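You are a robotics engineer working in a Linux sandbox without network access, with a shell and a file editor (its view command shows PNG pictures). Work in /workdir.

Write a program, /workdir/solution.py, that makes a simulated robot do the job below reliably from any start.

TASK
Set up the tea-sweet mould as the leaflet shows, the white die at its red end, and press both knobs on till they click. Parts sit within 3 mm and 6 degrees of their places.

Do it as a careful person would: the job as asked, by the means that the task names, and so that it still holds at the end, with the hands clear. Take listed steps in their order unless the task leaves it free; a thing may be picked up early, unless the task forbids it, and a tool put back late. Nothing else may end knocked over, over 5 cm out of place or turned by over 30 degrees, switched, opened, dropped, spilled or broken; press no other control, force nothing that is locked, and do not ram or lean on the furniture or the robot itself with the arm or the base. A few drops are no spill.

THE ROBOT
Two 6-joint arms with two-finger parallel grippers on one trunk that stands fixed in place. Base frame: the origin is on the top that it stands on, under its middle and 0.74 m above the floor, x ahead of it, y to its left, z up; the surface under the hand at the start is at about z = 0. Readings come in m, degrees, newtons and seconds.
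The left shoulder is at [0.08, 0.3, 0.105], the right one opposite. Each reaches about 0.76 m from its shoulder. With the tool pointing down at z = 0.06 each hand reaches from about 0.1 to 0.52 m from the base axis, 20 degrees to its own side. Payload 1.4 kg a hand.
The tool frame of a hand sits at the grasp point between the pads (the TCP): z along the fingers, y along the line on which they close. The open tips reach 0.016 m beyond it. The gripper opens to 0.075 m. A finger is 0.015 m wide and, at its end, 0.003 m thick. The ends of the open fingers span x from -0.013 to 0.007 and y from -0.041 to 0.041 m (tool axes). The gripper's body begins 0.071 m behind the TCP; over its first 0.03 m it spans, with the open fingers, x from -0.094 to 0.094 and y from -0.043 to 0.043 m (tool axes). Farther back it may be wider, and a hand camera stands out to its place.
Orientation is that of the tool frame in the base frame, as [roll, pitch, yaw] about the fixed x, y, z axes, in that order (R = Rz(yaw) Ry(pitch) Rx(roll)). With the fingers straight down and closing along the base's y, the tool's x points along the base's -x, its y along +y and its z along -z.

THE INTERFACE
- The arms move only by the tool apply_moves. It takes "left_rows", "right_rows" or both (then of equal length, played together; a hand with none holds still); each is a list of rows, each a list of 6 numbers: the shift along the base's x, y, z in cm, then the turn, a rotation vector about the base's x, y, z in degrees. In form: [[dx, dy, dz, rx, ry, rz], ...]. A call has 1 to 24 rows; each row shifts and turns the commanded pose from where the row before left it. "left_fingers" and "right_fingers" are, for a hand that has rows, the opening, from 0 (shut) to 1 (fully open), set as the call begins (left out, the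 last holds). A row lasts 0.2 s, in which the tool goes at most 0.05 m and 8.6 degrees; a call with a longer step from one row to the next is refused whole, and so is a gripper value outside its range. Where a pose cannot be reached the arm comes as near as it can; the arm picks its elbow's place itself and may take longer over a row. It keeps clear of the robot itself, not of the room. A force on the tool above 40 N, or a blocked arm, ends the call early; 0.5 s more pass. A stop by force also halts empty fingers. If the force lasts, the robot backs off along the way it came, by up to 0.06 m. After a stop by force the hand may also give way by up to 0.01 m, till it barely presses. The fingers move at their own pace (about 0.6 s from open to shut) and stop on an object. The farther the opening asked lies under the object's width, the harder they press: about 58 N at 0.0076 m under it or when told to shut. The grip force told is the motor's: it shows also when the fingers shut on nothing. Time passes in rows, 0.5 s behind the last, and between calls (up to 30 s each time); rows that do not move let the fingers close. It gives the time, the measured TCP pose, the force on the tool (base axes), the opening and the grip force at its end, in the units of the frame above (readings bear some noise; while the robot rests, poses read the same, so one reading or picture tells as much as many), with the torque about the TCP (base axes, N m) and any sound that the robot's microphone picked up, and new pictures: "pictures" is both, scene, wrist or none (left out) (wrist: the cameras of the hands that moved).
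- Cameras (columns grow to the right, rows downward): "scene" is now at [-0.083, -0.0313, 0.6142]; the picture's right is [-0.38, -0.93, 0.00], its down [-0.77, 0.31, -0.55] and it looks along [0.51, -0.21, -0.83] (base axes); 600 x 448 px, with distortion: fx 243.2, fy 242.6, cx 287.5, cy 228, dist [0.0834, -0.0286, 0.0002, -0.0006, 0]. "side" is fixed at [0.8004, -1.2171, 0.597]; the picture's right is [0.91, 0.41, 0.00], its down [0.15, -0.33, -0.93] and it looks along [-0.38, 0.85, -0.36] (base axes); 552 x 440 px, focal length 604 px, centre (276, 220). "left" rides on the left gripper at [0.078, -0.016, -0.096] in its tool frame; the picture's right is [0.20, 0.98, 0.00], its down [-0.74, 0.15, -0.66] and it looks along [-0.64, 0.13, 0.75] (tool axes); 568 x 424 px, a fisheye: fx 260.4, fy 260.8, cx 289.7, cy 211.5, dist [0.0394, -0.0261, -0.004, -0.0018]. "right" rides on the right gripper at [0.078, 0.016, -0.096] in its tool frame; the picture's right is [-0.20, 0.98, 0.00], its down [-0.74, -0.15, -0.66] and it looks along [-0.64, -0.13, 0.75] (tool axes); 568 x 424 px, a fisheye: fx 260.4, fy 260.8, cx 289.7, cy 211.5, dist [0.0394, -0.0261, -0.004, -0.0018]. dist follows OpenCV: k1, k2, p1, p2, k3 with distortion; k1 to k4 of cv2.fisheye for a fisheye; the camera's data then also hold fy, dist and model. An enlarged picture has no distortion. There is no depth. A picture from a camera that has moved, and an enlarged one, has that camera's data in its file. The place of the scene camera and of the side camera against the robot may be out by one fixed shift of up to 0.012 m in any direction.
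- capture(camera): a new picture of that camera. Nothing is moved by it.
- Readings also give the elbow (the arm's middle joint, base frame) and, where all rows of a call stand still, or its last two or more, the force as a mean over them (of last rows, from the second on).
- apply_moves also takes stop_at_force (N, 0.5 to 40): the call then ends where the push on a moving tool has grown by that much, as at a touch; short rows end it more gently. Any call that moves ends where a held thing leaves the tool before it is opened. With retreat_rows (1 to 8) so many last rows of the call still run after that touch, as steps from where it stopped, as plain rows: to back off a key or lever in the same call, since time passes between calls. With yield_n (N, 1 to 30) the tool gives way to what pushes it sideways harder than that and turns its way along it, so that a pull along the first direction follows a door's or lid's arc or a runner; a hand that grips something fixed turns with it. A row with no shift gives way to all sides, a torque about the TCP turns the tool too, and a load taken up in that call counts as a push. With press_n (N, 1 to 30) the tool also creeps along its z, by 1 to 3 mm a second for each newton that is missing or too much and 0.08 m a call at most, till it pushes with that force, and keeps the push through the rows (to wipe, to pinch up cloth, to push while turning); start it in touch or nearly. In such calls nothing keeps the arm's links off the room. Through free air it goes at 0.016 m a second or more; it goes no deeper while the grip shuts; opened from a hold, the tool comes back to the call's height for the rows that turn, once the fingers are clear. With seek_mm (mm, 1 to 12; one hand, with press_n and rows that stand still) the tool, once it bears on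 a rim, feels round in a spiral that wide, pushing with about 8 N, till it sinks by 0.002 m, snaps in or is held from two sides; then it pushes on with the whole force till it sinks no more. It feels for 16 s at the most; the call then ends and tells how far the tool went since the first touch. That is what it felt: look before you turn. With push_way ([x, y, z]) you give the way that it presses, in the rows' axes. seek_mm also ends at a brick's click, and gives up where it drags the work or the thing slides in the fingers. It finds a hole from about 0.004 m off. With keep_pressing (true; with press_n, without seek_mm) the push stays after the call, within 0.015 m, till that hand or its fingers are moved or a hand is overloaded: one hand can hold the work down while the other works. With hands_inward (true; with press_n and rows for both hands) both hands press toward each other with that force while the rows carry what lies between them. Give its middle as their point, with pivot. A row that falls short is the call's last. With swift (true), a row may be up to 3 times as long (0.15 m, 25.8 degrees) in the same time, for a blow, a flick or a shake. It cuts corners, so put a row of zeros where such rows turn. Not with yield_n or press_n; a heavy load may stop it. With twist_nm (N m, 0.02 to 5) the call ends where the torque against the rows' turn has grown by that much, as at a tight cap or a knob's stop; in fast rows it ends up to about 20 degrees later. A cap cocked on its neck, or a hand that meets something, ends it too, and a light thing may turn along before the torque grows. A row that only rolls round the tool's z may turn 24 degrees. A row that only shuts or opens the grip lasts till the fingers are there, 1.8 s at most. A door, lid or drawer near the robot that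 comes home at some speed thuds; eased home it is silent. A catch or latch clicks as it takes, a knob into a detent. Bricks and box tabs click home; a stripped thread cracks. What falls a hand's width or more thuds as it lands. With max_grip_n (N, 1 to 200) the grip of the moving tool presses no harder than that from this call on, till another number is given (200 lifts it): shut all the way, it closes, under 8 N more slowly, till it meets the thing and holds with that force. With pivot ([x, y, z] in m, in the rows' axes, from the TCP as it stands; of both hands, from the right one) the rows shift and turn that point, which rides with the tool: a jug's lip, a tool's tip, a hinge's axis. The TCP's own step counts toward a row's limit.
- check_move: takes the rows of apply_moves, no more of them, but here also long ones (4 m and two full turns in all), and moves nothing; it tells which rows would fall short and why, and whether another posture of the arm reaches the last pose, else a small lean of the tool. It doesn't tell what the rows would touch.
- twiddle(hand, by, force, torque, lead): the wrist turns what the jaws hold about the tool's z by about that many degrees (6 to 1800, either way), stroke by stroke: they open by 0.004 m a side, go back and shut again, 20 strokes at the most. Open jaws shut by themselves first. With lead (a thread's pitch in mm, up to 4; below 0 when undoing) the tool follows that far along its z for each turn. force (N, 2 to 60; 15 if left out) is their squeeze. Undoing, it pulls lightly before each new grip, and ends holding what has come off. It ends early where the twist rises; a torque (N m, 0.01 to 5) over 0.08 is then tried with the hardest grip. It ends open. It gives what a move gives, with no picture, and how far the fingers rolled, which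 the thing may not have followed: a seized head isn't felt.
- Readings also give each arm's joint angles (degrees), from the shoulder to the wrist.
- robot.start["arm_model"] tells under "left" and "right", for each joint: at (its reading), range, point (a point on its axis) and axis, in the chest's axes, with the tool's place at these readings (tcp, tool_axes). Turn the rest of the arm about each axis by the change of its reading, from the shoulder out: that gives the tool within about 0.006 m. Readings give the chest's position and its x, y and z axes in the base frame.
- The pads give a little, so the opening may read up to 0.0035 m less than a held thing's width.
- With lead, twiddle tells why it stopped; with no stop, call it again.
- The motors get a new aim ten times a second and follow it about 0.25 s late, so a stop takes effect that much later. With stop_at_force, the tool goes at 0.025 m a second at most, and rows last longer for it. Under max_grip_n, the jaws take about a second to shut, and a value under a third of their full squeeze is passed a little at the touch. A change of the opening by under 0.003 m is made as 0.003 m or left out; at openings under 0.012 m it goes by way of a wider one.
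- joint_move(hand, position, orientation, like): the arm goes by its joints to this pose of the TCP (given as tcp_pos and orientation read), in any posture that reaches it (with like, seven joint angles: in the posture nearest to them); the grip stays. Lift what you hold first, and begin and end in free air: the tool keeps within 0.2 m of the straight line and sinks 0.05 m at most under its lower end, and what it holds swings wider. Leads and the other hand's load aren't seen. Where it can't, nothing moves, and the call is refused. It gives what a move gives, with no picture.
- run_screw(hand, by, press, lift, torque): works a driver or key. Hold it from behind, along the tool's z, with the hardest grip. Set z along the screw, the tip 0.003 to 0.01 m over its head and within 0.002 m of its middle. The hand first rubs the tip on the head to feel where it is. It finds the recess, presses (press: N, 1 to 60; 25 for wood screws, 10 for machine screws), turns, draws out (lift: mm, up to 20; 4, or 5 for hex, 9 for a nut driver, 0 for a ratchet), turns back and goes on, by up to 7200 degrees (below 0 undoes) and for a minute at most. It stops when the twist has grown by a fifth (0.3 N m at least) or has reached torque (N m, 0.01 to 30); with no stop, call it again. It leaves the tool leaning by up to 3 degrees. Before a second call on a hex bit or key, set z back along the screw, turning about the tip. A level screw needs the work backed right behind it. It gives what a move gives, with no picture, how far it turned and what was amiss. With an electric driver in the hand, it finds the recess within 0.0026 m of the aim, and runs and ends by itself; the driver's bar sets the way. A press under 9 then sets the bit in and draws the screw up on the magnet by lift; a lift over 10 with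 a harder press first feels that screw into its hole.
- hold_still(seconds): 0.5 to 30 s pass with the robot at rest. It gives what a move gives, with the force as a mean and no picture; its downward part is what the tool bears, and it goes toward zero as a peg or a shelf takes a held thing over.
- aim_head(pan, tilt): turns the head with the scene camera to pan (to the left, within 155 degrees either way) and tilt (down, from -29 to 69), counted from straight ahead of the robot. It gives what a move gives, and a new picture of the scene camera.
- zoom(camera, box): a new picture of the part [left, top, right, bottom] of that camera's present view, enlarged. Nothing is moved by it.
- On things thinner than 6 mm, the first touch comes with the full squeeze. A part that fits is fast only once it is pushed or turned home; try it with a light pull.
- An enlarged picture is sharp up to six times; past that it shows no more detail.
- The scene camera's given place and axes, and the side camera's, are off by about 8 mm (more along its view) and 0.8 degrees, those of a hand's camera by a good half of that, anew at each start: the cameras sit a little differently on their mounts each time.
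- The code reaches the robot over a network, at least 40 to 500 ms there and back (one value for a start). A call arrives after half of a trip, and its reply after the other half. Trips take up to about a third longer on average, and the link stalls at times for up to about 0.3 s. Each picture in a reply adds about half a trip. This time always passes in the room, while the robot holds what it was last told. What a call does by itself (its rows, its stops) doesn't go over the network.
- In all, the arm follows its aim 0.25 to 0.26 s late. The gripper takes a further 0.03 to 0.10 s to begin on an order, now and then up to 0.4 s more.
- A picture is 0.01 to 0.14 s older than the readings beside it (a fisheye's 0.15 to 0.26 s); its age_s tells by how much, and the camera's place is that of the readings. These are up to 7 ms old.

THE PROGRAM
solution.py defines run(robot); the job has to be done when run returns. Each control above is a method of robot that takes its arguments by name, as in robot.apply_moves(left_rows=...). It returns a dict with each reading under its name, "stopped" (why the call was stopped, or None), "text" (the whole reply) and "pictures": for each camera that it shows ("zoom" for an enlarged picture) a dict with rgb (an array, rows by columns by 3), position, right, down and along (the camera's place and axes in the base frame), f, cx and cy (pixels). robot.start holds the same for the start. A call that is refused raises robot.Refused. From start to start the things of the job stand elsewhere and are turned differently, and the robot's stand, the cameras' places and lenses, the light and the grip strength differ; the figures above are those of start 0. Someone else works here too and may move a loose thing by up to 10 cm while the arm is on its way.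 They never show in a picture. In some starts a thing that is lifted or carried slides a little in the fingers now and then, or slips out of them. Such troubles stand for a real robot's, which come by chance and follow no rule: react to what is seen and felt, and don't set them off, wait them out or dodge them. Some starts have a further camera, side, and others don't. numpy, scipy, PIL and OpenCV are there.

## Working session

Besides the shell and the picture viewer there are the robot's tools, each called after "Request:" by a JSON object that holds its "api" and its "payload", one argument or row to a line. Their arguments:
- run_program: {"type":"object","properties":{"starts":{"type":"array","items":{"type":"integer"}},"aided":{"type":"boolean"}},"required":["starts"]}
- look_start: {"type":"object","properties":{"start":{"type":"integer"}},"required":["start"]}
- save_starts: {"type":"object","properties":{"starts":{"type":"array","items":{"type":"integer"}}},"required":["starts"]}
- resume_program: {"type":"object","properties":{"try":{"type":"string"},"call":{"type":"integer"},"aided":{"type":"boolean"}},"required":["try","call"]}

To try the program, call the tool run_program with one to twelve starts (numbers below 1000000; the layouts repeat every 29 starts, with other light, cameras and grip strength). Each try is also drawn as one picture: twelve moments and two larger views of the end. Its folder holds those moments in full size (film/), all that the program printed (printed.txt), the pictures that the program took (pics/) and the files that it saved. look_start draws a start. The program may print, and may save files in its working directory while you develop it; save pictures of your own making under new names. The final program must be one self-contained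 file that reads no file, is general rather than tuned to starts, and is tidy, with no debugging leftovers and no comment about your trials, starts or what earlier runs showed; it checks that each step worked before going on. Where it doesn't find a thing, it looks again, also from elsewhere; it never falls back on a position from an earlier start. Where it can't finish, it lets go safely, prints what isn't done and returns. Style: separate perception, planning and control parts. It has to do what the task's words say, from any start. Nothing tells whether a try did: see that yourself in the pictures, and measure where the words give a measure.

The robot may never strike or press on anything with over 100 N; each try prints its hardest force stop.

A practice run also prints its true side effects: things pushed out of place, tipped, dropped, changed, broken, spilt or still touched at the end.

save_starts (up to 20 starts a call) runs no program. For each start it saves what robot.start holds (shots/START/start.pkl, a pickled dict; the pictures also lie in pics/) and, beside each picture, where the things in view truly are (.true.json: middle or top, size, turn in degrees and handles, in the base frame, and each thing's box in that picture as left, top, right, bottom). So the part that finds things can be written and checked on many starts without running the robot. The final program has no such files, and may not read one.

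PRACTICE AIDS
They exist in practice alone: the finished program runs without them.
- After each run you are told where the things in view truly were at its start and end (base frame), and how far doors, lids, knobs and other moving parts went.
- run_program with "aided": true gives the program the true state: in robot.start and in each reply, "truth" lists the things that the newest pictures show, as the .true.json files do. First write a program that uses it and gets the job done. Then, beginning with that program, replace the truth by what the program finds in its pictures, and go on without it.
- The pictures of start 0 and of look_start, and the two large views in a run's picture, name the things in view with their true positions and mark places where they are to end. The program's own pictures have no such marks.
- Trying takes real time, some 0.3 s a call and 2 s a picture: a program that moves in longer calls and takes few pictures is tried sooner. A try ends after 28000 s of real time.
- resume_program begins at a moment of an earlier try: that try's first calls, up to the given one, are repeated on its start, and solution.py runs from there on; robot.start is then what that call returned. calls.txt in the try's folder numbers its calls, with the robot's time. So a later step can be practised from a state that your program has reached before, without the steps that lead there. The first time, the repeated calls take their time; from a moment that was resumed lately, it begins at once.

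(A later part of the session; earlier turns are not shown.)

```bash
cd /workdir; cat src/e_eyes.py
```

```text
@dataclass
class Sighting:
    """A fitted shape as a camera saw it, for the calibration."""
    q: np.ndarray
    T: np.ndarray
    weights: np.ndarray

    @classmethod
    def of(cls, q, view, fit, shift_noise, turn_noise):
        axes = np.kron(np.eye(2), fit.T[:3, :3])
        spread = np.linalg.inv(axes.T @ fit.information @ axes + np.eye(6)) + np.diag(spreads(shift_noise, turn_noise) ** 2)
        return cls(q, inv(view.T) @ fit.T, np.linalg.cholesky(np.linalg.inv(spread)).T)

    def miss(self, T):
        return self.weights @ untwist(inv(self.T) @ T)


def spreads(mm, degrees):
    return np.r_[np.ones(3) * mm * MM, np.ones(3) * degrees * DEG]


MOUNT_SPREAD = spreads((3, 3, 5), 0.45)
SCENE_SPREAD = spreads((9, 9, 12), 0.8)
STAND_SPREAD = spreads((9, 5, 4), (0.5, 1.0, 0.4))
JOINT_SPREAD = np.radians((0.6, 0.5, 0.6, 3, 1.5, 3.5))
ON_TABLE = spreads((20, 20, 0.4), (0.4, 0.4, 12))       # how freely a resting part is fitted
ON_MOULD = spreads((20, 20, 5), (0.7, 0.7, 12))
FAR_REACHES = (10, 7, 5, 3, 2, 1.2, 0.8, 0.8)


def calibrate(model, moulds, fingers, guess, guess_spread):
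    """Sets the model's errors so that they explain the sightings. Gives the mould's pose."""
    foot = pose(p=model.kinematics.foot)

    def adopt(x):
        model.offsets, model.mount_error = x[:6] * JOINT_SPREAD, twist(x[6:12] * MOUNT_SPREAD)
        model.stand = foot @ twist(x[12:18] * STAND_SPREAD) @ inv(foot)
        along, across, yaw = x[18:] * guess_spread
        return guess @ flat_pose(along, across, 0, yaw)

    def misses(x):
        mould = adopt(x)
        tool = inv(model.given_mount @ model.mount_error)
        return np.concatenate([x] + [seen.miss(inv(model.camera(seen.q)) @ mould) for seen in moulds]
                              + [seen.miss(tool) for seen in fingers])

    start = least_squares(misses, np.zeros(21), xtol=1e-4).x
    return adopt(least_squares(misses, start, loss="soft_l1", f_scale=2, xtol=1e-4).x)


@dataclass
class Find:
    score: float
    T: np.ndarray


def grounded(kind, view, T):
    """The pose moved along the line of sight until the part stands on the table, or else in a tray."""
    beside = view.project(apply(T, kind.probes(apply(inv(T), view.eye))[1]))
    shown = view.shows(beside)
    on_table = kind is BOARD or view.lookup(view.share("table"), beside[shown]).sum() > 0.35 * shown.sum()
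    height = kind.depth(T) + (0.0 if on_table else TRAY_FLOOR)
    return pose(T[:3, :3], view.eye + (T[:3, 3] - view.eye) * (height - view.eye[2]) / (T[2, 3] - view.eye[2]))


def distinct(finds, kind):
    """The best of each group of finds that lie in one place, best first."""
    kept = []
    for find in sorted(finds, key=lambda find: -find.score):
        if all(kind.solid.distance(apply(inv(other.T) @ find.T, kind.skin * 0.6)).min() > 0 for other in kept):
            kept.append(find)
    return kept


def best_fit(shape, views, starts, spread, prior, axes=None, reaches=FAR_REACHES):
    return max((fit_pose(shape, views, start, spread, prior, axes, reaches) for start in starts), key=lambda fit: fit.quality)


def fit_plank(plank, views, guess, spread, axes=None, starts=None):
    """Fits the mould or the board. Their holes repeat, so a poor fit is tried again one hole further."""
    fit = best_fit(plank, views, starts or [guess], spread, guess, axes)
    if fit.good(100, 0.93):
        return fit
    return best_fit(plank, views, [fit.T @ flat_pose(x * MM, 0) for x in (0, -42, -21, 21, 42)], spread, guess, axes)


def fit_leaflet(view, T):
    return levelled(fit_pose(LEAFLET, [view], T, spreads((40, 40, 3), (0.5, 0.5, 8)), reaches=(30, 25, 20, 14, 10, 7, 5)).T)


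class Eyes:
    """Takes the pictures and keeps the world up to date."""

    GOOD = 0.6

    def __init__(self, robot, world):
        self.robot, self.world = robot, world
        self.tints = {}
        self.scene_error = np.eye(4)
        self.table = self.bare = None
        self.ready = False      # whether the head's camera is registered

    # ----- pictures -----

    def picture(self, camera, T=None, bodies=()):
        picture = self.robot.capture(camera=camera)["pictures"][camera]
        view = View(picture, camera_pose(picture) @ self.scene_error if T is None else T)
        view.hide(bodies)
        self.tints[camera] = view.balance(self.tints.get(camera))
        return view

    def enlarged(self, camera, view, points):
        pixels = view.project(points)
        middle, half = (pixels.max(0) + pixels.min(0)) / 2, np.maximum(np.ptp(pixels, axis=0) / 2, 45)
        middle = np.clip(middle, 45, view.size - 45)
        box = np.r_[np.maximum(middle - half, 0), np.minimum(middle + half, view.size)]
        zoom = View(self.robot.zoom(camera=camera, box=[int(side) for side in box])["pictures"]["zoom"], view.T)
        zoom.table = view.table
        return zoom

    @staticmethod
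    def hand_bodies(arm, sides=(-1, 1)):
        return [apply(arm.tool, body) for body in Hand(arm.opening).bodies(sides)]

    def hand_view(self, arm):
        return self.picture(arm.hand, arm.model.camera(arm.q), self.hand_bodies(arm))

    def hand_views(self, arm, points):
        """The hand camera's picture, and the part of it around these points enlarged."""
        view = self.hand_view(arm)
        return [view, self.enlarged(arm.hand, view, points)]

    def in_front(self, view, T, but=()):
        """The bodies of the known things that may hide something at T."""
        bodies = [body for part in self.world.parts if part not in but for body in part.bodies()
                  if part.kind is not BOARD and gap(part.T, view.T) < gap(T, view.T)]
        return bodies + [apply(self.world.leaflet, LEAFLET.solid.vertices)]

    def refine(self, kind, views, T):
        """Fits a part that rests near T, and rates the result."""
        T, spread = (T, ON_MOULD) if self.world.floor_at(T[:3, 3]) else (grounded(kind, views[0], T), ON_TABLE)
        fit = (fit_plank if kind is BOARD else fit_pose)(kind, views, T, spread)
        colour = max(colour_match(kind, view, fit.T)[0] for view in views)
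        return Find(np.sqrt(colour * fit.matched / max(fit.shown, 50)), fit.T)

    # ----- the head's camera -----

    def find_table(self, view):
        """Outlines the table, and notes where it is bare."""
        grid = np.stack(np.meshgrid(np.arange(-0.1, 1.0, 0.005), np.arange(-0.9, 0.9, 0.005), 0.0), -1)[:, :, 0]
        pixels = view.project(grid)
        bare = ((view.lookup(view.share("table"), pixels) > 0.4) & view.shows(pixels)).astype(np.uint8)
        _, labels, stats, _ = cv2.connectedComponentsWithStats(cv2.morphologyEx(bare, cv2.MORPH_OPEN, np.ones((7, 7))))
        self.table = ConvexHull(grid[labels == stats[1:, 4].argmax() + 1][:, :2]).equations
        self.bare = grid[cv2.distanceTransform(cv2.morphologyEx(bare, cv2.MORPH_CLOSE, np.ones((2, 2))), cv2.DIST_L2, 3) > 8]

    def on_table(self, points):
        return (points[:, :2] @ self.table[:, :2].T + self.table[:, 2]).max(1) < 15 * MM

    def hiding_places(self):
        """Places all over the table, those first around which the head's camera sees the least bare table."""
        grid = np.array(list(itertools.product(np.arange(0.1, 0.9, 0.12), np.arange(-0.76, 0.8, 0.12), [0.0])))
        grid = grid[self.on_table(grid)]
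        return sorted(grid, key=lambda place: (np.linalg.norm(self.bare - place, axis=1) < 0.08).sum())

    def find_fixtures(self):
        """Finds the mould and the leaflet in the head's picture."""
        view = self.picture("scene")
        self.find_table(view)
        moulds, leaflets = (search(kind, view, self.on_table, 0.0) for kind in (MOULD, LEAFLET))
        if not moulds or not leaflets:
            return False
        T = moulds[0][1]
        band = np.array([(x, y, MOULD_TOP) for x in range(150, 220, 4) for y in (-20, 0, 20)]) * MM
        reds = [view.lookup(view.share("red"), view.project(apply(T, band * (end, 1, 1)))).sum() for end in (-1, 1)]
        T = T @ flat_pose(0, 0, 0, np.pi * np.argmax(reds))
        mould = fit_plank(MOULD, [view], T, spreads((30, 30, 8), (1, 1, 5)))
        self.world.move_mould(mould.T)
        self.world.leaflet = fit_leaflet(view, leaflets[0][1])
        dbg("fixtures", [view], [(MOULD, mould.T), (LEAFLET, self.world.leaflet)], mould.matched, mould.shown, reds) #DBG
        return max(reds) > 2 and mould.good(100, 0.4)

    def register_scene(self):
        """Corrects the head camera's place, so that it sees the mould where the hand's camera did."""
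        view = self.picture("scene")
        mould = self.world.mould
        zoom = self.enlarged("scene", view, apply(mould, MOULD.solid.vertices * 1.25))
        starts = turned_guesses(MOULD, view, mould, 3) + [mould]
        fit = fit_plank(MOULD, [zoom], mould, SCENE_SPREAD, view.T, starts)
        dbg("register", [zoom], [(MOULD, fit.T)], fit.matched, fit.shown, untwist(inv(view.T) @ mould @ inv(fit.T) @ view.T) * S6) #DBG
        if fit.good(150, 0.7):
            self.scene_error = self.scene_error @ inv(view.T) @ mould @ inv(fit.T) @ view.T
        self.ready = True

    def find_mould_again(self, wide):
        """Follows the mould if it has been moved."""
        old, assembly = self.world.mould, self.world.assembly()
        zoom = self.enlarged("scene", wide, apply(old, MOULD.solid.vertices * 1.5))
        fit = fit_plank(assembly, [zoom], old, ON_TABLE)
        if not fit.good(150, 0.75):
            hits = [T @ flat_pose(0, 0, 0, np.pi * (T[:3, 0] @ old[:3, 0] < 0))
                    for kind in (MOULD, BOARD) for _, T in search(kind, wide, self.on_table, 0.0)[:2]]
            fit = fit_plank(assembly, [zoom], old, ON_TABLE * (3, 3, 1, 1, 1, 1), starts=[fit.T, *map(levelled, hits)])
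        dbg("mould again", [zoom], [(assembly, fit.T)], fit.matched, fit.shown, untwist(inv(old) @ fit.T) * S6) #DBG
        if fit.good(150, 0.6) and np.linalg.norm(untwist(inv(old) @ fit.T) / spreads(5, 1.5)) > 1:
            self.world.move_mould(fit.T)

    def survey(self):
        """Looks over the table from the head for the loose parts whose places are unknown."""
        wide = self.picture("scene")
        self.find_table(wide)
        self.find_mould_again(wide)
        self.world.leaflet = fit_leaflet(wide, self.world.leaflet)
        corners = np.array(list(itertools.product((-0.2, 0.2), (-0.2, 0.2), (0.0, 0.04))))
        tiles = [self.enlarged("scene", wide, corners + (x, y, 0)) for x in (0.26, 0.6) for y in (-0.45, -0.12, 0.2)]
        self.find_missing(lambda kind: [wide] if kind is BOARD else tiles)
        dbg("survey", tiles, [(p.kind, p.T) for p in self.world.parts if p.T is not None] + [(LEAFLET, self.world.leaflet)]) #DBG

    def find_missing(self, views_for, bodies=()):
        for kind in (BOARD, STICK, KNOB, *DIES):
            missing = [part for part in self.world.loose(kind) if part.T is None]
            if missing:
                finds = self.finds(kind, views_for(kind), self.on_table, bodies)
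                dbg("finds " + kind.name, [], [], [(round(f.score, 2), *(f.T[:3, 3] * 1000).round().tolist(), round(f.T[2, 2])) for f in finds[:3]]) #DBG
                for part, find in zip(missing, finds):
                    if find.score > self.GOOD:
                        part.T = self.at_rest(kind, find.T)

    def finds(self, kind, views, allowed, bodies=(), but=()):
        """Parts of this kind in these pictures, other than the known ones."""
        known = [body for part in self.world.parts if part not in but and part.kind.colour == kind.colour
                 for body in part.bodies()]
        finds = []
        for view in views:
            view.hide([*bodies, *known, apply(self.world.leaflet, LEAFLET.solid.vertices)])
            for floor in self.world.floors():
                hits = search(kind, view, lambda points: allowed(points) & (self.world.floor_at(points) == floor),
                              floor or TRAY_FLOOR / 2, kind.rests)
                finds += [self.refine(kind, [view], T) for _, T in hits[:6]]
        for find in finds:
            find.score -= 0.06 * (find.T[2, 2] < 0.5)
        return distinct(finds, kind)

    # ----- the hands' cameras -----

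    def sight_mould(self, arm, moulds, fingers):
        """Adds what this hand's camera now shows of the mould and of the fingers to the calibration's lists."""
        view, assembly = self.hand_view(arm), self.world.assembly()
        guess, spread = self.world.mould, spreads((20, 20, 15), 5)
        fit = fit_plank(assembly, [view], guess, spread, view.T)
        if not fit.good(100, 0.85):
            fit = fit_plank(assembly, [view], guess, spread, view.T, turned_guesses(MOULD, view, guess, 11, 6))
        dbg("calibration", [view], [(assembly, fit.T)], fit.matched, fit.shown, untwist(inv(guess) @ fit.T) * S6) #DBG
        if fit.good(100, 0.78):
            moulds.append(Sighting.of(arm.q, view, fit, 1.0, 0.2))
        view.hide([])
        fit = fit_pose(Hand(arm.opening), [view], arm.tool, MOUNT_SPREAD, axes=view.T)
        if fit.good(60, 0.7):
            fingers.append(Sighting.of(arm.q, view, fit, 0.4, 0.3))

    def look_around(self, arm):
        """Looks from the hand for the loose parts whose places are unknown."""
        view = self.hand_view(arm)
        self.find_missing(lambda kind: [view], self.hand_bodies(arm))
        dbg("around", [view], [(p.kind, p.T) for p in self.world.loose() if p.T is not None]) #DBG

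    def look_at(self, arm, part):
        """Measures a loose part, and its neighbours, from the hand. Tells whether it is there."""
        view, hand, kind = self.hand_view(arm), self.hand_bodies(arm), part.kind
        place = part.T[:3, 3]
        for other in self.world.loose():
            if other is part or other.T is not None and np.linalg.norm(other.T[:3, 3] - place) < 0.16:
                self.track(view, hand, other, other is part)
        if part.T is None:
            dbg("lost " + kind.name, [view], []) #DBG
            return False
        views = [view, self.enlarged(arm.hand, view, apply(part.T, kind.solid.vertices * 1.3))]
        for each in views:
            each.hide(hand + self.in_front(view, part.T, [part]))
        find = self.refine(kind, views, part.T)
        if find.score < 0.7:
            others = [self.refine(kind, views, T) for T in self.other_rests(part, views[1])]
            find = max([find] + others, key=lambda find: find.score + 0.08 * find.T[2, 2])
        part.T = self.at_rest(kind, find.T) if find.score > 0.4 else None
        dbg("look " + kind.name, views, [(kind, find.T)], find.score, find.T[:3, 3] * 1000, (find.T[:3, 3] - place) * 1000, round(find.T[2, 2], 2)) #DBG
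        return part.T is not None

    @staticmethod
    def other_rests(part, view):
        """The likeliest pose of the part if it rests otherwise than is thought."""
        def near(points):
            return np.linalg.norm(points[:, :2] - part.T[:2, 3], axis=1) < 20 * MM

        floor = part.T[2, 3] - part.kind.depth(part.T)
        others = [rest for rest in part.kind.rests if abs(rest[2, 2] - part.T[2, 2]) > 0.5]
        return [T for _, T in search(part.kind, view, near, floor, others)[:1]]

    @staticmethod
    def at_rest(kind, T):
        rest = min(kind.rests, key=lambda rest: abs(rest[2, 2] - T[2, 2]))
        return flat_pose(*T[:3, 3], yaw_of(T)) @ pose(rest)

    def track(self, view, hand, part, needed):
        """Follows a loose part in this view, also if it has been moved."""
        def near(points):
            return np.linalg.norm(points[:, :2] - last[:2, 3], axis=1) < 0.15

        view.hide(hand + self.in_front(view, part.T, [part]))
        if not needed and view.shows(view.project(apply(part.T, part.kind.skin))).mean() < 0.9:
            return
        last, find = part.T, self.refine(part.kind, [view], part.T)
        if find.score < 0.7:
            finds = self.finds(part.kind, [view], near, hand, [part])
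            dbg("track " + part.kind.name, [], [], find.score, [(round(f.score, 2), round(gap(f.T, last) * 1000)) for f in finds[:2]]) #DBG
            find = max([find] + finds, key=lambda find: find.score - 0.5 * gap(find.T, last))
        if find.score > self.GOOD - 0.1 * needed:
            part.T = self.at_rest(part.kind, find.T)
        elif needed:
            part.T = None

    def fit_load(self, arm, views):
        """Measures how the held part sits in the fingers."""
        kind, hold = arm.load.part.kind, arm.load.hold
        camera_side = arm.model.given_mount[1, 3]
        for view in views:
            view.hide(self.hand_bodies(arm, [np.sign(camera_side)] if abs(camera_side) > kind.width / 2 else []))
        fit = fit_pose(kind, views, arm.held, spreads((3, 0.6, 3), (0.6, 2, 0.6)), axes=arm.tool, reaches=FAR_REACHES[2:])
        if not fit.good(60, 0.8):
            slides = itertools.product((-6 * MM, 0, 6 * MM), (0, 6 * MM, 12 * MM), (-12 * DEG, 0, 12 * DEG))
            starts = [arm.tool @ pose(rot(Y * turn), (x, 0, z)) @ inv(hold) for x, z, turn in slides]
            slid = best_fit(kind, views, starts, spreads((10, 0.6, 10), (1, 15, 1)), arm.held, arm.tool, FAR_REACHES[1:])
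            dbg("slid?", [], [], (fit.matched, fit.shown), (slid.matched, slid.shown), fit.quality, slid.quality, untwist(inv(arm.tool) @ slid.T @ hold) * S6) #DBG
            fit = slid if slid.quality > fit.quality + 0.12 else fit
        return fit

    def fit_mould(self, arm, views, guess, spread, bodies):
        """Measures the mould as this hand's camera sees it; `bodies` hide some of it."""
        assembly, axes = self.world.assembly(), pose(p=arm.tool[:3, 3])
        for view in views:
            view.hide(self.hand_bodies(arm) + bodies)
        fit = fit_pose(assembly, views, guess, spread, axes=axes, reaches=FAR_REACHES[2:])
        if not fit.good(0, 0.75):
            moved = fit_plank(assembly, views, guess, spreads((15, 15, 4), (1, 1, 4)), axes)
            dbg("mould moved?", [], [], (fit.matched, fit.shown), (moved.matched, moved.shown), untwist(inv(guess) @ moved.T) * S6) #DBG
            fit = moved if moved.quality > fit.quality + 0.08 else fit
        return fit

    def inspect(self, arm, mould, spread):
        """Measures the held part and the mould in the same pictures. Gives the mould's fit."""
        kind = arm.load.part.kind
        around = np.array(list(itertools.product((-0.03, 0.03), (-0.03, 0.03), (-0.035, 0.02))))
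        views = self.hand_views(arm, arm.held[:3, 3] + around)
        load = self.fit_load(arm, views)
        base = self.fit_mould(arm, views, mould, spread, [apply(load.T, kind.solid.vertices)])
        dbg("inspect " + kind.name, views, [(self.world.assembly(), base.T), (kind, load.T)], (load.matched, load.shown), untwist(inv(arm.tool) @ load.T @ arm.load.hold) * S6, (base.matched, base.shown), untwist(inv(mould) @ base.T) * S6, unhide=True) #DBG
        if not load.good(40, 0.4):
            raise Mishap(f"the {kind.name} cannot be made out in the fingers")
        arm.load.hold = inv(load.T) @ arm.tool
        return base

    def check(self, arm, kind, seat, mould):
        """Measures a part that should lie at `seat` in the mould's frame. Gives its pose there, or None."""
        views = self.hand_views(arm, apply(mould @ seat, kind.solid.vertices * 1.6))
        base = self.fit_mould(arm, views, mould, spreads(3, 1), [apply(mould @ seat, kind.solid.vertices)])
        for view in views:
            view.hide(self.hand_bodies(arm))
        shape = Group([(kind, np.eye(4))], [(other, inv(seat) @ T) for other, T in self.world.assembly().pieces])
        T = base.T @ seat
        fit = fit_pose(shape, views, T, spreads(1.5, 1), reaches=FAR_REACHES[3:])
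        if not fit.good(40, 0.6):
            starts = [T @ flat_pose(x * MM, 0, z * MM) for x in (-5, 0, 5) for z in (0, 5, 10)]
            other = best_fit(shape, views, starts, spreads(6, 6), T, reaches=FAR_REACHES[1:])
            dbg("misplaced?", [], [], (fit.matched, fit.shown), (other.matched, other.shown), untwist(inv(T) @ other.T) * S6) #DBG
            fit = other if other.quality > fit.quality + 0.2 else fit
        dbg("check " + kind.name, views, [(self.world.assembly(), base.T), (shape, fit.T)], (fit.matched, fit.shown), (base.matched, base.shown), untwist(inv(T) @ fit.T) * S6, colour_match(kind, views[1], fit.T), unhide=True) #DBG
        if base.good(100, 0.7):
            self.world.move_mould(base.T)
        if fit.good(40, 0.45):
            return inv(base.T) @ fit.T
        return seat if colour_match(kind, views[1], T)[0] > 0.3 else None
```

```bash
cd /workdir; cat src/f_planner.py src/g_arm.py
```

```text
# =====================================================================================================
# Planning
# =====================================================================================================

TRAVEL_HEIGHT = 0.105       # of the lowest point of the hand and its load
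FAR_LEANS = (-35, -24, -13, 13, 24, 35)     # degrees, about a stick that is otherwise out of reach
MAST = Cylinder((42, 0), (42, 700))
ARM_FOOT = Cylinder((52, 0), (52, 150))


def hand_attitude(heading, tilt=0.0, lean=0.0):
    """The hand points down and its camera looks towards `heading`; `tilt` lifts the fingers that way."""
    return rot(UP * heading) @ rot(X * lean) @ rot(Y * (np.pi - tilt))


def holds(kind, leans=(0,)):
    """The ways to hold a part: a cost, and the tool's pose in the part's frame."""
    if kind is STICK:
        tip_height, places, tilts = 9.5, (19, 27, -32, -45), (0, 10, 20, 30, 38, 45, -15, -30)
    elif kind is BOARD:
        tip_height, places, tilts = 5, (0,), (0, 10, 20, -10)
    else:
        tip_height, places, tilts = 5.5 if kind is KNOB else 17, (0,), (0, 10, 20, 30, 38, 45, -12, -25, -35, -45)
    for place, tilt, lean in itertools.product(places, tilts, leans):
        R = hand_attitude(0.0, tilt * DEG, lean * DEG)
        height = tip_height * MM - kind.depth(np.eye(3)) - (Hand.TIP[:, ::2] @ R[2, ::2]).min()
        cost = (tilt / 25) ** 2 + (place / 40) ** 2 + (lean / 15) ** 2
        yield cost, pose(R, (place * MM, 0, height) - 10 * MM * R[:, 2] * (1, 1, 0))


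def wide_opening(kind):
    return min(kind.width + 22 * MM, MAX_OPENING)


def loose_opening(kind):
    return kind.width + 7 * MM


@dataclass
class Transfer:
    cost: float
    arm: object
    hold: np.ndarray            # the tool's pose in the part's frame
    pick: np.ndarray            # the tool's pose at the part
    spot: np.ndarray = None     # where the part is set down for another grip; None if it goes to its seat

    @property
    def lean(self):
        return np.arctan2(self.hold[2, 1], self.hold[1, 1])

    @property
    def carried(self):
        """The hold to reckon with: a leaning hand rolls the part by anything up to its own lean."""
        return pose(rot(-X * self.lean / 2)) @ self.hold


class Planner:
    def __init__(self, world, arms):
        self.world, self.arms = world, arms

    # ----- clearance and reach -----

    def obstacles(self, but=None):
        """Solids with their poses and the room that their uncertain places call for."""
        world = self.world
        found = [(MOULD.solid, world.mould, 0.0)] + [(PEG.solid, world.mould @ flat_pose(at * MM, 0), 0.0) for at in PEGS]
        found += [(part.kind.solid, part.T, 2 * MM * (part.seat is None)) for part in world.parts
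                  if part.T is not None and part is not but]
        found += [(LEAFLET.solid, world.leaflet, 8 * MM), (MAST, np.eye(4), 12 * MM)]
        return found + [(ARM_FOOT, pose(p=arm.model.foot), 12 * MM) for arm in self.arms]

    @staticmethod
    def clearance(points, obstacles):
        low, high = points.min(0) - 0.05, points.max(0) + 0.05
        least = 0.05
        for solid, T, room in obstacles:
            corners = apply(T, solid.vertices)
            if (corners.max(0) > low).all() and (corners.min(0) < high).all():
                least = min(least, solid.distance(apply(inv(T), points)).min() - room)
        return least

    @staticmethod
    def strain(model, T):
        """Grows as the joints near their limits, and is infinite where the pose cannot be reached."""
        q = model.joints(T)
        slack = model.kinematics.slack(q)
        return np.exp(-slack / (12 * DEG)).sum() * 2 + (q[5] / (150 * DEG)) ** 2 if slack.min() > 2.5 * DEG else np.inf

    def best_pose(self, arm, options, opening, but, floor=0.0, rise=0.02, nearby=0.0, least=1.5 * MM):
        """The best of these tool poses, which the hand comes down to, and its cost."""
        skin, obstacles = Hand(opening).skin(), self.obstacles(but)
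        costs = [max(self.strain(arm.model, shifted(T, UP * z)) for z in (0, rise))
                 + nearby * np.linalg.norm(rotvec(inv(arm.tool) @ T)) for T in options]
        best = (np.inf, None)
        for i in np.argsort(costs):
            if costs[i] >= best[0]:
                break
            points = apply(options[i], skin)
            brush = abs(options[i][2, 1]) * 13 * MM      # the lower finger of a leaning hand may touch the floor
            if points[:, 2].min() < floor + 3 * MM - brush or points[-len(Hand.BODY_SKIN):, 2].min() < floor + 10 * MM:
                continue
            room = self.clearance(np.vstack([points + UP * z for z in (0, 0.015, 0.035, 0.06)]), obstacles)
            cost = costs[i] + np.exp(-room / (5 * MM)) * 3
            if room > least and cost < best[0]:
                best = (cost, options[i])
        return best

    # ----- grips -----

    def placing(self, arm, kind, hold, goal, entry, least=1.5 * MM):
        """The cost and the tool pose for bringing a held part to `goal`, with at least this room around the hand."""
        options = [goal @ turn @ hold for turn in kind.turns]
        return self.best_pose(arm, options, loose_opening(kind), None, rise=entry + 0.02, least=least)

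    def picking(self, part, ways, last):
        """The picks that these ways of holding the part allow. Those like the `last` one are preferred."""
        floor, picks = min(part.T[2, 3] - part.kind.depth(part.T), 2 * TRAY_FLOOR), []
        for arm, (cost, hold) in itertools.product(self.arms, ways):
            same = last is not None and arm is last.arm
            options = [part.T @ turn @ hold for turn in part.kind.turns]
            more, T = self.best_pose(arm, options, wide_opening(part.kind), part, floor, nearby=1.5 * same)
            if T is not None:
                picks.append(Transfer(cost + more - 0.6 * (same and np.allclose(hold, last.hold)), arm, hold, T))
        return picks

    def transfer(self, part, step, spots, last=None):
        """The best way to bring a part to its seat: in one go, or by way of one of the bare `spots`."""
        kind, goal, start = part.kind, self.world.mould @ step.seat, part.T
        picks = self.picking(part, holds(kind), last)
        part.T = None
        plans = [replace(pick, cost=pick.cost + self.placing(pick.arm, kind, pick.hold, goal, step.entry)[0]) for pick in picks]
        part.T = start
        if all(plan.cost > 5 for plan in plans):
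            picks += self.picking(part, holds(kind, FAR_LEANS if kind is STICK else ()), last)
            for first in sorted(picks, key=lambda pick: pick.cost)[:3]:
                cost, spot = self.stopover(first.arm, kind, first.carried, spots, step)
                if spot is not None and (gap(spot, start) > 0.05 or start[2, 2] < 0.5):
                    plans.append(replace(first, cost=first.cost + cost + 2, spot=spot))
                    break
        best = min(plans, key=lambda plan: plan.cost, default=None)
        return best if best and np.isfinite(best.cost) else None

    def free_spots(self, kind, spots, arms):
        """A few poses of the part on bare table, at a handy distance from these arms."""
        feet = np.array([arm.model.foot for arm in arms])
        awkward = ((np.linalg.norm(spots[:, None] - feet, axis=2) - 0.33) ** 2).sum(1)
        obstacles, found = self.obstacles(), []
        for spot in spots[np.argsort(awkward)][::7]:
            if len(found) >= 10:
                break
            if all(np.linalg.norm(spot[:2] - T[:2, 3]) > 0.03 for T in found):
                radial = np.arctan2(*(spot - feet[-1])[1::-1])
                for yaw in (yaw_of(self.world.mould),) if kind is BOARD else (radial,):
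                    T = flat_pose(*spot[:2], kind.depth(np.eye(3)), yaw)
                    if self.clearance(apply(T, kind.skin), obstacles) > (0.015 if kind is BOARD else 0.03):
                        found.append(T)
        return found

    def stopover(self, arm, kind, hold, spots, step):
        """A bare place where this arm can set the part down, and from where it is best brought to its seat."""
        upright = next(holds(kind))[1]
        goal = self.world.mould @ step.seat
        taker = min(self.arms, key=lambda each: min(cost + self.placing(each, kind, other, goal, step.entry)[0]
                                                    for cost, other in holds(kind)))
        options = [(self.placing(arm, kind, hold, T, 0.0)[0] + self.placing(taker, kind, upright, T, 0.0)[0], T)
                   for T in self.free_spots(kind, spots, (arm, taker))]
        return min(options, key=lambda option: option[0], default=(np.inf, None))

    def lay_by(self, arm, spots):
        """A bare place where the arm can set down what it holds."""
        kind, hold = arm.load.part.kind, arm.load.hold
        return min(self.free_spots(kind, spots, [arm]), key=lambda T: self.placing(arm, kind, hold, T, 0.0)[0] + 3 * gap(T, arm.tool))

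    # ----- ways -----

    def route(self, arm, goal):
        """Joint angles that lead up, over and down to the joint angles `goal`."""
        model, skin, obstacles = arm.model, Hand(arm.opening).skin(), self.obstacles()
        if arm.load:
            skin = np.vstack([skin, apply(inv(arm.load.hold), arm.load.part.kind.skin)])

        def rise(q, height):
            T = model.tool(q)
            lift = height - apply(T, skin)[:, 2].min()
            return [q] + [model.nearest_joints(shifted(T, UP * z)) for z in np.linspace(0, lift, max(int(lift / 0.015) + 2, 1))[1:]]

        def drawn_in(q):
            return np.r_[q[0], 5 * DEG, 100 * DEG, 68 * DEG, np.pi / 2, q[5]]

        best = (-np.inf, None)
        for height, draw_in in itertools.product((TRAVEL_HEIGHT, TRAVEL_HEIGHT + 0.04), ((), (0,), (1,), (0, 1))):
            up, down = rise(arm.q, height), rise(goal, height)[::-1]
            over = between([up[-1], *(drawn_in((up[-1], down[0])[end]) for end in draw_in), down[0]], 6 * DEG)
            rooms = [self.clearance(apply(model.tool(q), skin), obstacles) for q in over]
            spare = min(rooms) - min(rooms[0], rooms[-1], 15 * MM)
            if spare > best[0]:
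                best = (spare, up + over + down)
            if spare > -MM:
                break
        return best[1]

    def viewpoints(self, arm):
        """Joint angles from which the hand's camera sees the mould, the best first, then ever more different ones."""
        model, mould, skin, obstacles = arm.model, self.world.mould, Hand(MAX_OPENING).skin(), self.obstacles()
        marks = apply(mould, line((-190, 0, MOULD_TOP), (190, 0, MOULD_TOP), 20)[0])
        options = []
        for along, turn, (tilt, lean, z) in itertools.product(np.arange(-0.24, 0.2, 0.06), (-75, -40, 0, 40, 75), (
                (0, 0, 0.14), (10, 10, 0.17), (10, -10, 0.15), (25, 0, 0.16), (-12, 0, 0.14))):
            place = apply(mould, (along, 0, z))
            radial = np.arctan2(*(place - model.foot)[1::-1])
            T = pose(rot(UP * radial) @ rot(-Y * tilt * DEG) @ hand_attitude(turn * DEG, 0, lean * DEG), place)
            x, y, depth = apply(inv(T @ model.given_mount), marks).T
            seen = ((np.hypot(x, y) < 1.3 * depth) & (-0.75 * depth < y) & (y < 0.1 * depth) & (depth < 0.3)).sum()
            if seen >= 11 and self.strain(model, T) < 3 and self.clearance(apply(T, skin), obstacles) > 0.035:
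                options.append((seen, model.joints(T)))
        chosen = [max(options, key=lambda option: option[0] - abs(option[1][5]))[1]] if options else []
        while 0 < len(chosen) < min(len(options), 10):
            chosen.append(max(options, key=lambda option: min(
                np.linalg.norm((option[1] - q) * (1.5, 1, 1, 1, 2, 0.6)) for q in chosen))[1])
        return chosen

    def lookouts(self, places):
        """For each of these places on the table that a hand's camera can look down at: the arm and its joint angles."""
        obstacles, skin = self.obstacles(), Hand(MAX_OPENING).skin()
        for place in places:
            options = []
            for arm, heading, tilt in itertools.product(self.arms, np.radians(np.arange(0, 360, 30)), (0, 25 * DEG)):
                ahead = rot(UP * heading) @ X * (0.02 + 0.3 * tilt)
                T = pose(hand_attitude(heading, tilt), place - ahead + UP * 0.135)
                options.append((self.strain(arm.model, T) + 3 * tilt, arm, T))
            for strain, arm, T in sorted(options, key=lambda option: option[0]):
                if strain < 5 and self.clearance(apply(T, skin), obstacles) > 0.015:
                    yield arm, arm.model.joints(T)
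                    break

    @staticmethod
    def parking(arm):
        foot = arm.model.foot
        side = np.sign(foot[1])
        return arm.model.joints(pose(hand_attitude(side * 70 * DEG), foot + (0.09, side * 0.25, 0.15)))


def between(postures, step):
    """The postures, with more between them so that no joint moves farther than `step` at a time."""
    path = [postures[0]]
    for a, b in zip(postures, postures[1:]):
        path += list(np.linspace(a, b, int(np.ceil(abs(b - a).max() / step)) + 1)[1:])
    return path
# =====================================================================================================
# Control
# =====================================================================================================

class Arm:
    """Moves one arm to true poses, and keeps its readings. A move that is stopped raises a Mishap."""

    ROWS = 24
    SHAKE = np.radians((0.8, 1.1, -1.0, 0.8, 0.9, 0.9))
    STIFFNESS = np.array((80, 80, 80, 10, 10, 10))      # N m per radian

    def __init__(self, robot, hand):
        self.robot, self.hand = robot, hand
        self.model = ArmModel(robot.start, hand)
        self.take(robot.start)
        self.command = self.model.read_pose(robot.start)
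        self.adrift = True          # the robot's aim may differ from `command`
        self.bias = np.zeros(6)     # what the joints sag
        self.load = None

    def take(self, reply):
        self.reply = reply
        self.q = self.model.kinematics.inverse(self.model.read_pose(reply))
        self.opening = reply[self.hand + "_gripper_width"]

    @property
    def tool(self):
        return self.model.tool(self.q)

    @property
    def held(self):
        return self.tool @ inv(self.load.hold)

    def grips(self, kind, askew=12 * MM):
        return -4.2 * MM < self.opening - kind.width < 1.8 * MM + askew and self.reply[self.hand + "_gripper_force"] > 10

    def accept(self, reply):
        self.take(reply)
        dbg_reply(self, reply) #DBG
        if reply["stopped"]:
            self.command, self.adrift = self.model.read_pose(reply), True
            raise Mishap(f"the {self.hand} arm was stopped: {reply['stopped']}")

    def call(self, rows, **options):
        self.accept(self.robot.apply_moves(**{self.hand + "_rows": np.asarray(rows, float).tolist()}, **options))

    def swing(self, q):
        """Lets the robot find its own way to a posture, in free air."""
        T = self.model.kinematics.forward(q)
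        reply = self.robot.joint_move(hand=self.hand, position=T[:3, 3].tolist(), orientation=to_euler(T).tolist(),
                                      like=np.degrees(np.insert(q, 2, 0)).tolist())
        self.command, self.adrift = T, False
        self.accept(reply)

    def play(self, postures):
        """Commands one posture per row; a step that is too long for a row gets several."""
        poses, rows = [self.command, *map(self.model.kinematics.forward, postures)], []
        for A, B in zip(poses, poses[1:]):
            shift, turn = (B - A)[:3, 3] * 100, np.degrees(rotvec(B @ inv(A)))
            count = int(max(np.linalg.norm(shift) / 4.5, np.linalg.norm(turn) / 8)) + 1
            rows += [np.r_[shift, turn] / count] * count
        self.command = poses[-1]
        for i in range(0, len(rows), self.ROWS):
            self.call(rows[i:i + self.ROWS])

    def follow(self, path, pace=0.028):
        """Goes along a path of postures, at most `pace` metres a row."""
        path = np.array(between([self.model.kinematics.inverse(self.command), *(q + self.bias for q in path)], 3 * DEG))
        poses = [self.model.kinematics.forward(q) for q in path]
        lengths = [max(gap(a, b), np.linalg.norm(rotvec(inv(a) @ b)) * 0.25, 1e-9) for a, b in zip(poses, poses[1:])]
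        run = np.r_[0, np.cumsum(lengths)]
        marks = np.linspace(0, run[-1], int(np.ceil(run[-1] / pace)) + 1)[1:]
        self.play([*np.stack([np.interp(marks, run, joint) for joint in path.T], -1), path[-1], path[-1]])

    def straight(self, T, pace=0.012):
        """Goes to a true tool pose in a straight line."""
        start = self.tool
        turn, shift = rotvec(T @ inv(start)), T[:3, 3] - start[:3, 3]
        shares = np.linspace(0, 1, int(np.linalg.norm(shift) / 0.01) + 2)[1:]
        self.follow([self.model.nearest_joints(pose(rot(turn * s) @ start[:3, :3], start[:3, 3] + shift * s))
                     for s in shares], pace)

    def plumb(self, T, height, step=1.3 * MM, linger=4, shake=(0.8, 0.5)):
        """Goes along the vertical through the tool pose T to this height above it, and gives the height reached.

        The joints are shaken a little on the way, which frees them from their friction.
        """
        start = self.tool[2, 3] - T[2, 3]
        heights = np.r_[np.linspace(start, height, int(abs(height - start) / step) + 2)[1:], [height] * linger]
        postures = [self.model.nearest_joints(shifted(T, UP * z)) + self.bias for z in heights]
        sizes = np.linspace(*shake, len(heights)) * (-1) ** np.arange(len(heights))
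        self.play([q + self.SHAKE * size for q, size in zip(postures, sizes)] + postures[-1:] * 2)
        return self.tool[2, 3] - T[2, 3]

    def settle(self, T, tolerance, tries=2):
        """Comes to rest within `tolerance` of a true tool pose in free air, from above."""
        if self.adrift:
            self.swing(self.model.kinematics.inverse(self.command))
        goal, over = self.model.nearest_joints(T), shifted(T, UP * max(self.tool[2, 3] - T[2, 3], 0))
        if gap(self.tool, over) > 8 * MM or np.linalg.norm(rotvec(inv(T) @ self.tool)) > 3 * DEG:
            self.straight(over)
        for _ in range(tries):
            self.plumb(T, 0.0, 5 * MM, 15, (1.0, 0.2))
            dbg("settle", [], [], (self.tool[:3, 3] - T[:3, 3]) * 1000, np.degrees(self.q - goal), np.degrees(self.bias)) #DBG
            if not alike(self.tool, self.model.tool(goal), 12 * MM, 3 * DEG):
                self.bias, self.adrift = np.zeros(6), True
                raise Mishap(f"something holds the {self.hand} hand back")
            self.bias = np.clip(self.bias + 0.4 * (goal - self.q), -1.5 * DEG, 1.5 * DEG)
            if gap(self.tool, T) < tolerance:
                break

    def relax(self):
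        """Stops pushing on whatever the hand touches."""
        self.play([self.q + self.bias] * 2)

    def grip(self, opening):
        self.call(np.zeros((4, 6)), **{self.hand + "_fingers": float(np.clip(opening / MAX_OPENING, 0, 1))})

    def press(self, point, force):
        """Pushes straight down at this point for a moment, by aiming the soft joints past their places."""
        local, rest = apply(inv(self.tool), point), self.q + self.bias
        levers = np.array([point[2] - apply(self.model.tool(self.q + step), local)[2] for step in np.eye(6) * 1e-4]) / 1e-4
        shares = np.r_[np.linspace(0, 1, 9)[1:], np.ones(5), np.linspace(1, 0, 6)[1:], 0, 0]
        self.play([rest + levers * force * share / self.STIFFNESS for share in shares[:13]]) #DBG
        dbg("press", [], [], force, self.reply[self.hand + "_contact_force"], self.reply.get("heard"), untwist(inv(self.model.tool(rest - self.bias)) @ self.tool) * S6); heard, shares = self.reply.get("heard"), shares[13:] #DBG
        self.play([rest + levers * force * share / self.STIFFNESS for share in shares])
        self.reply["heard"] = heard or self.reply.get("heard") #DBG
```

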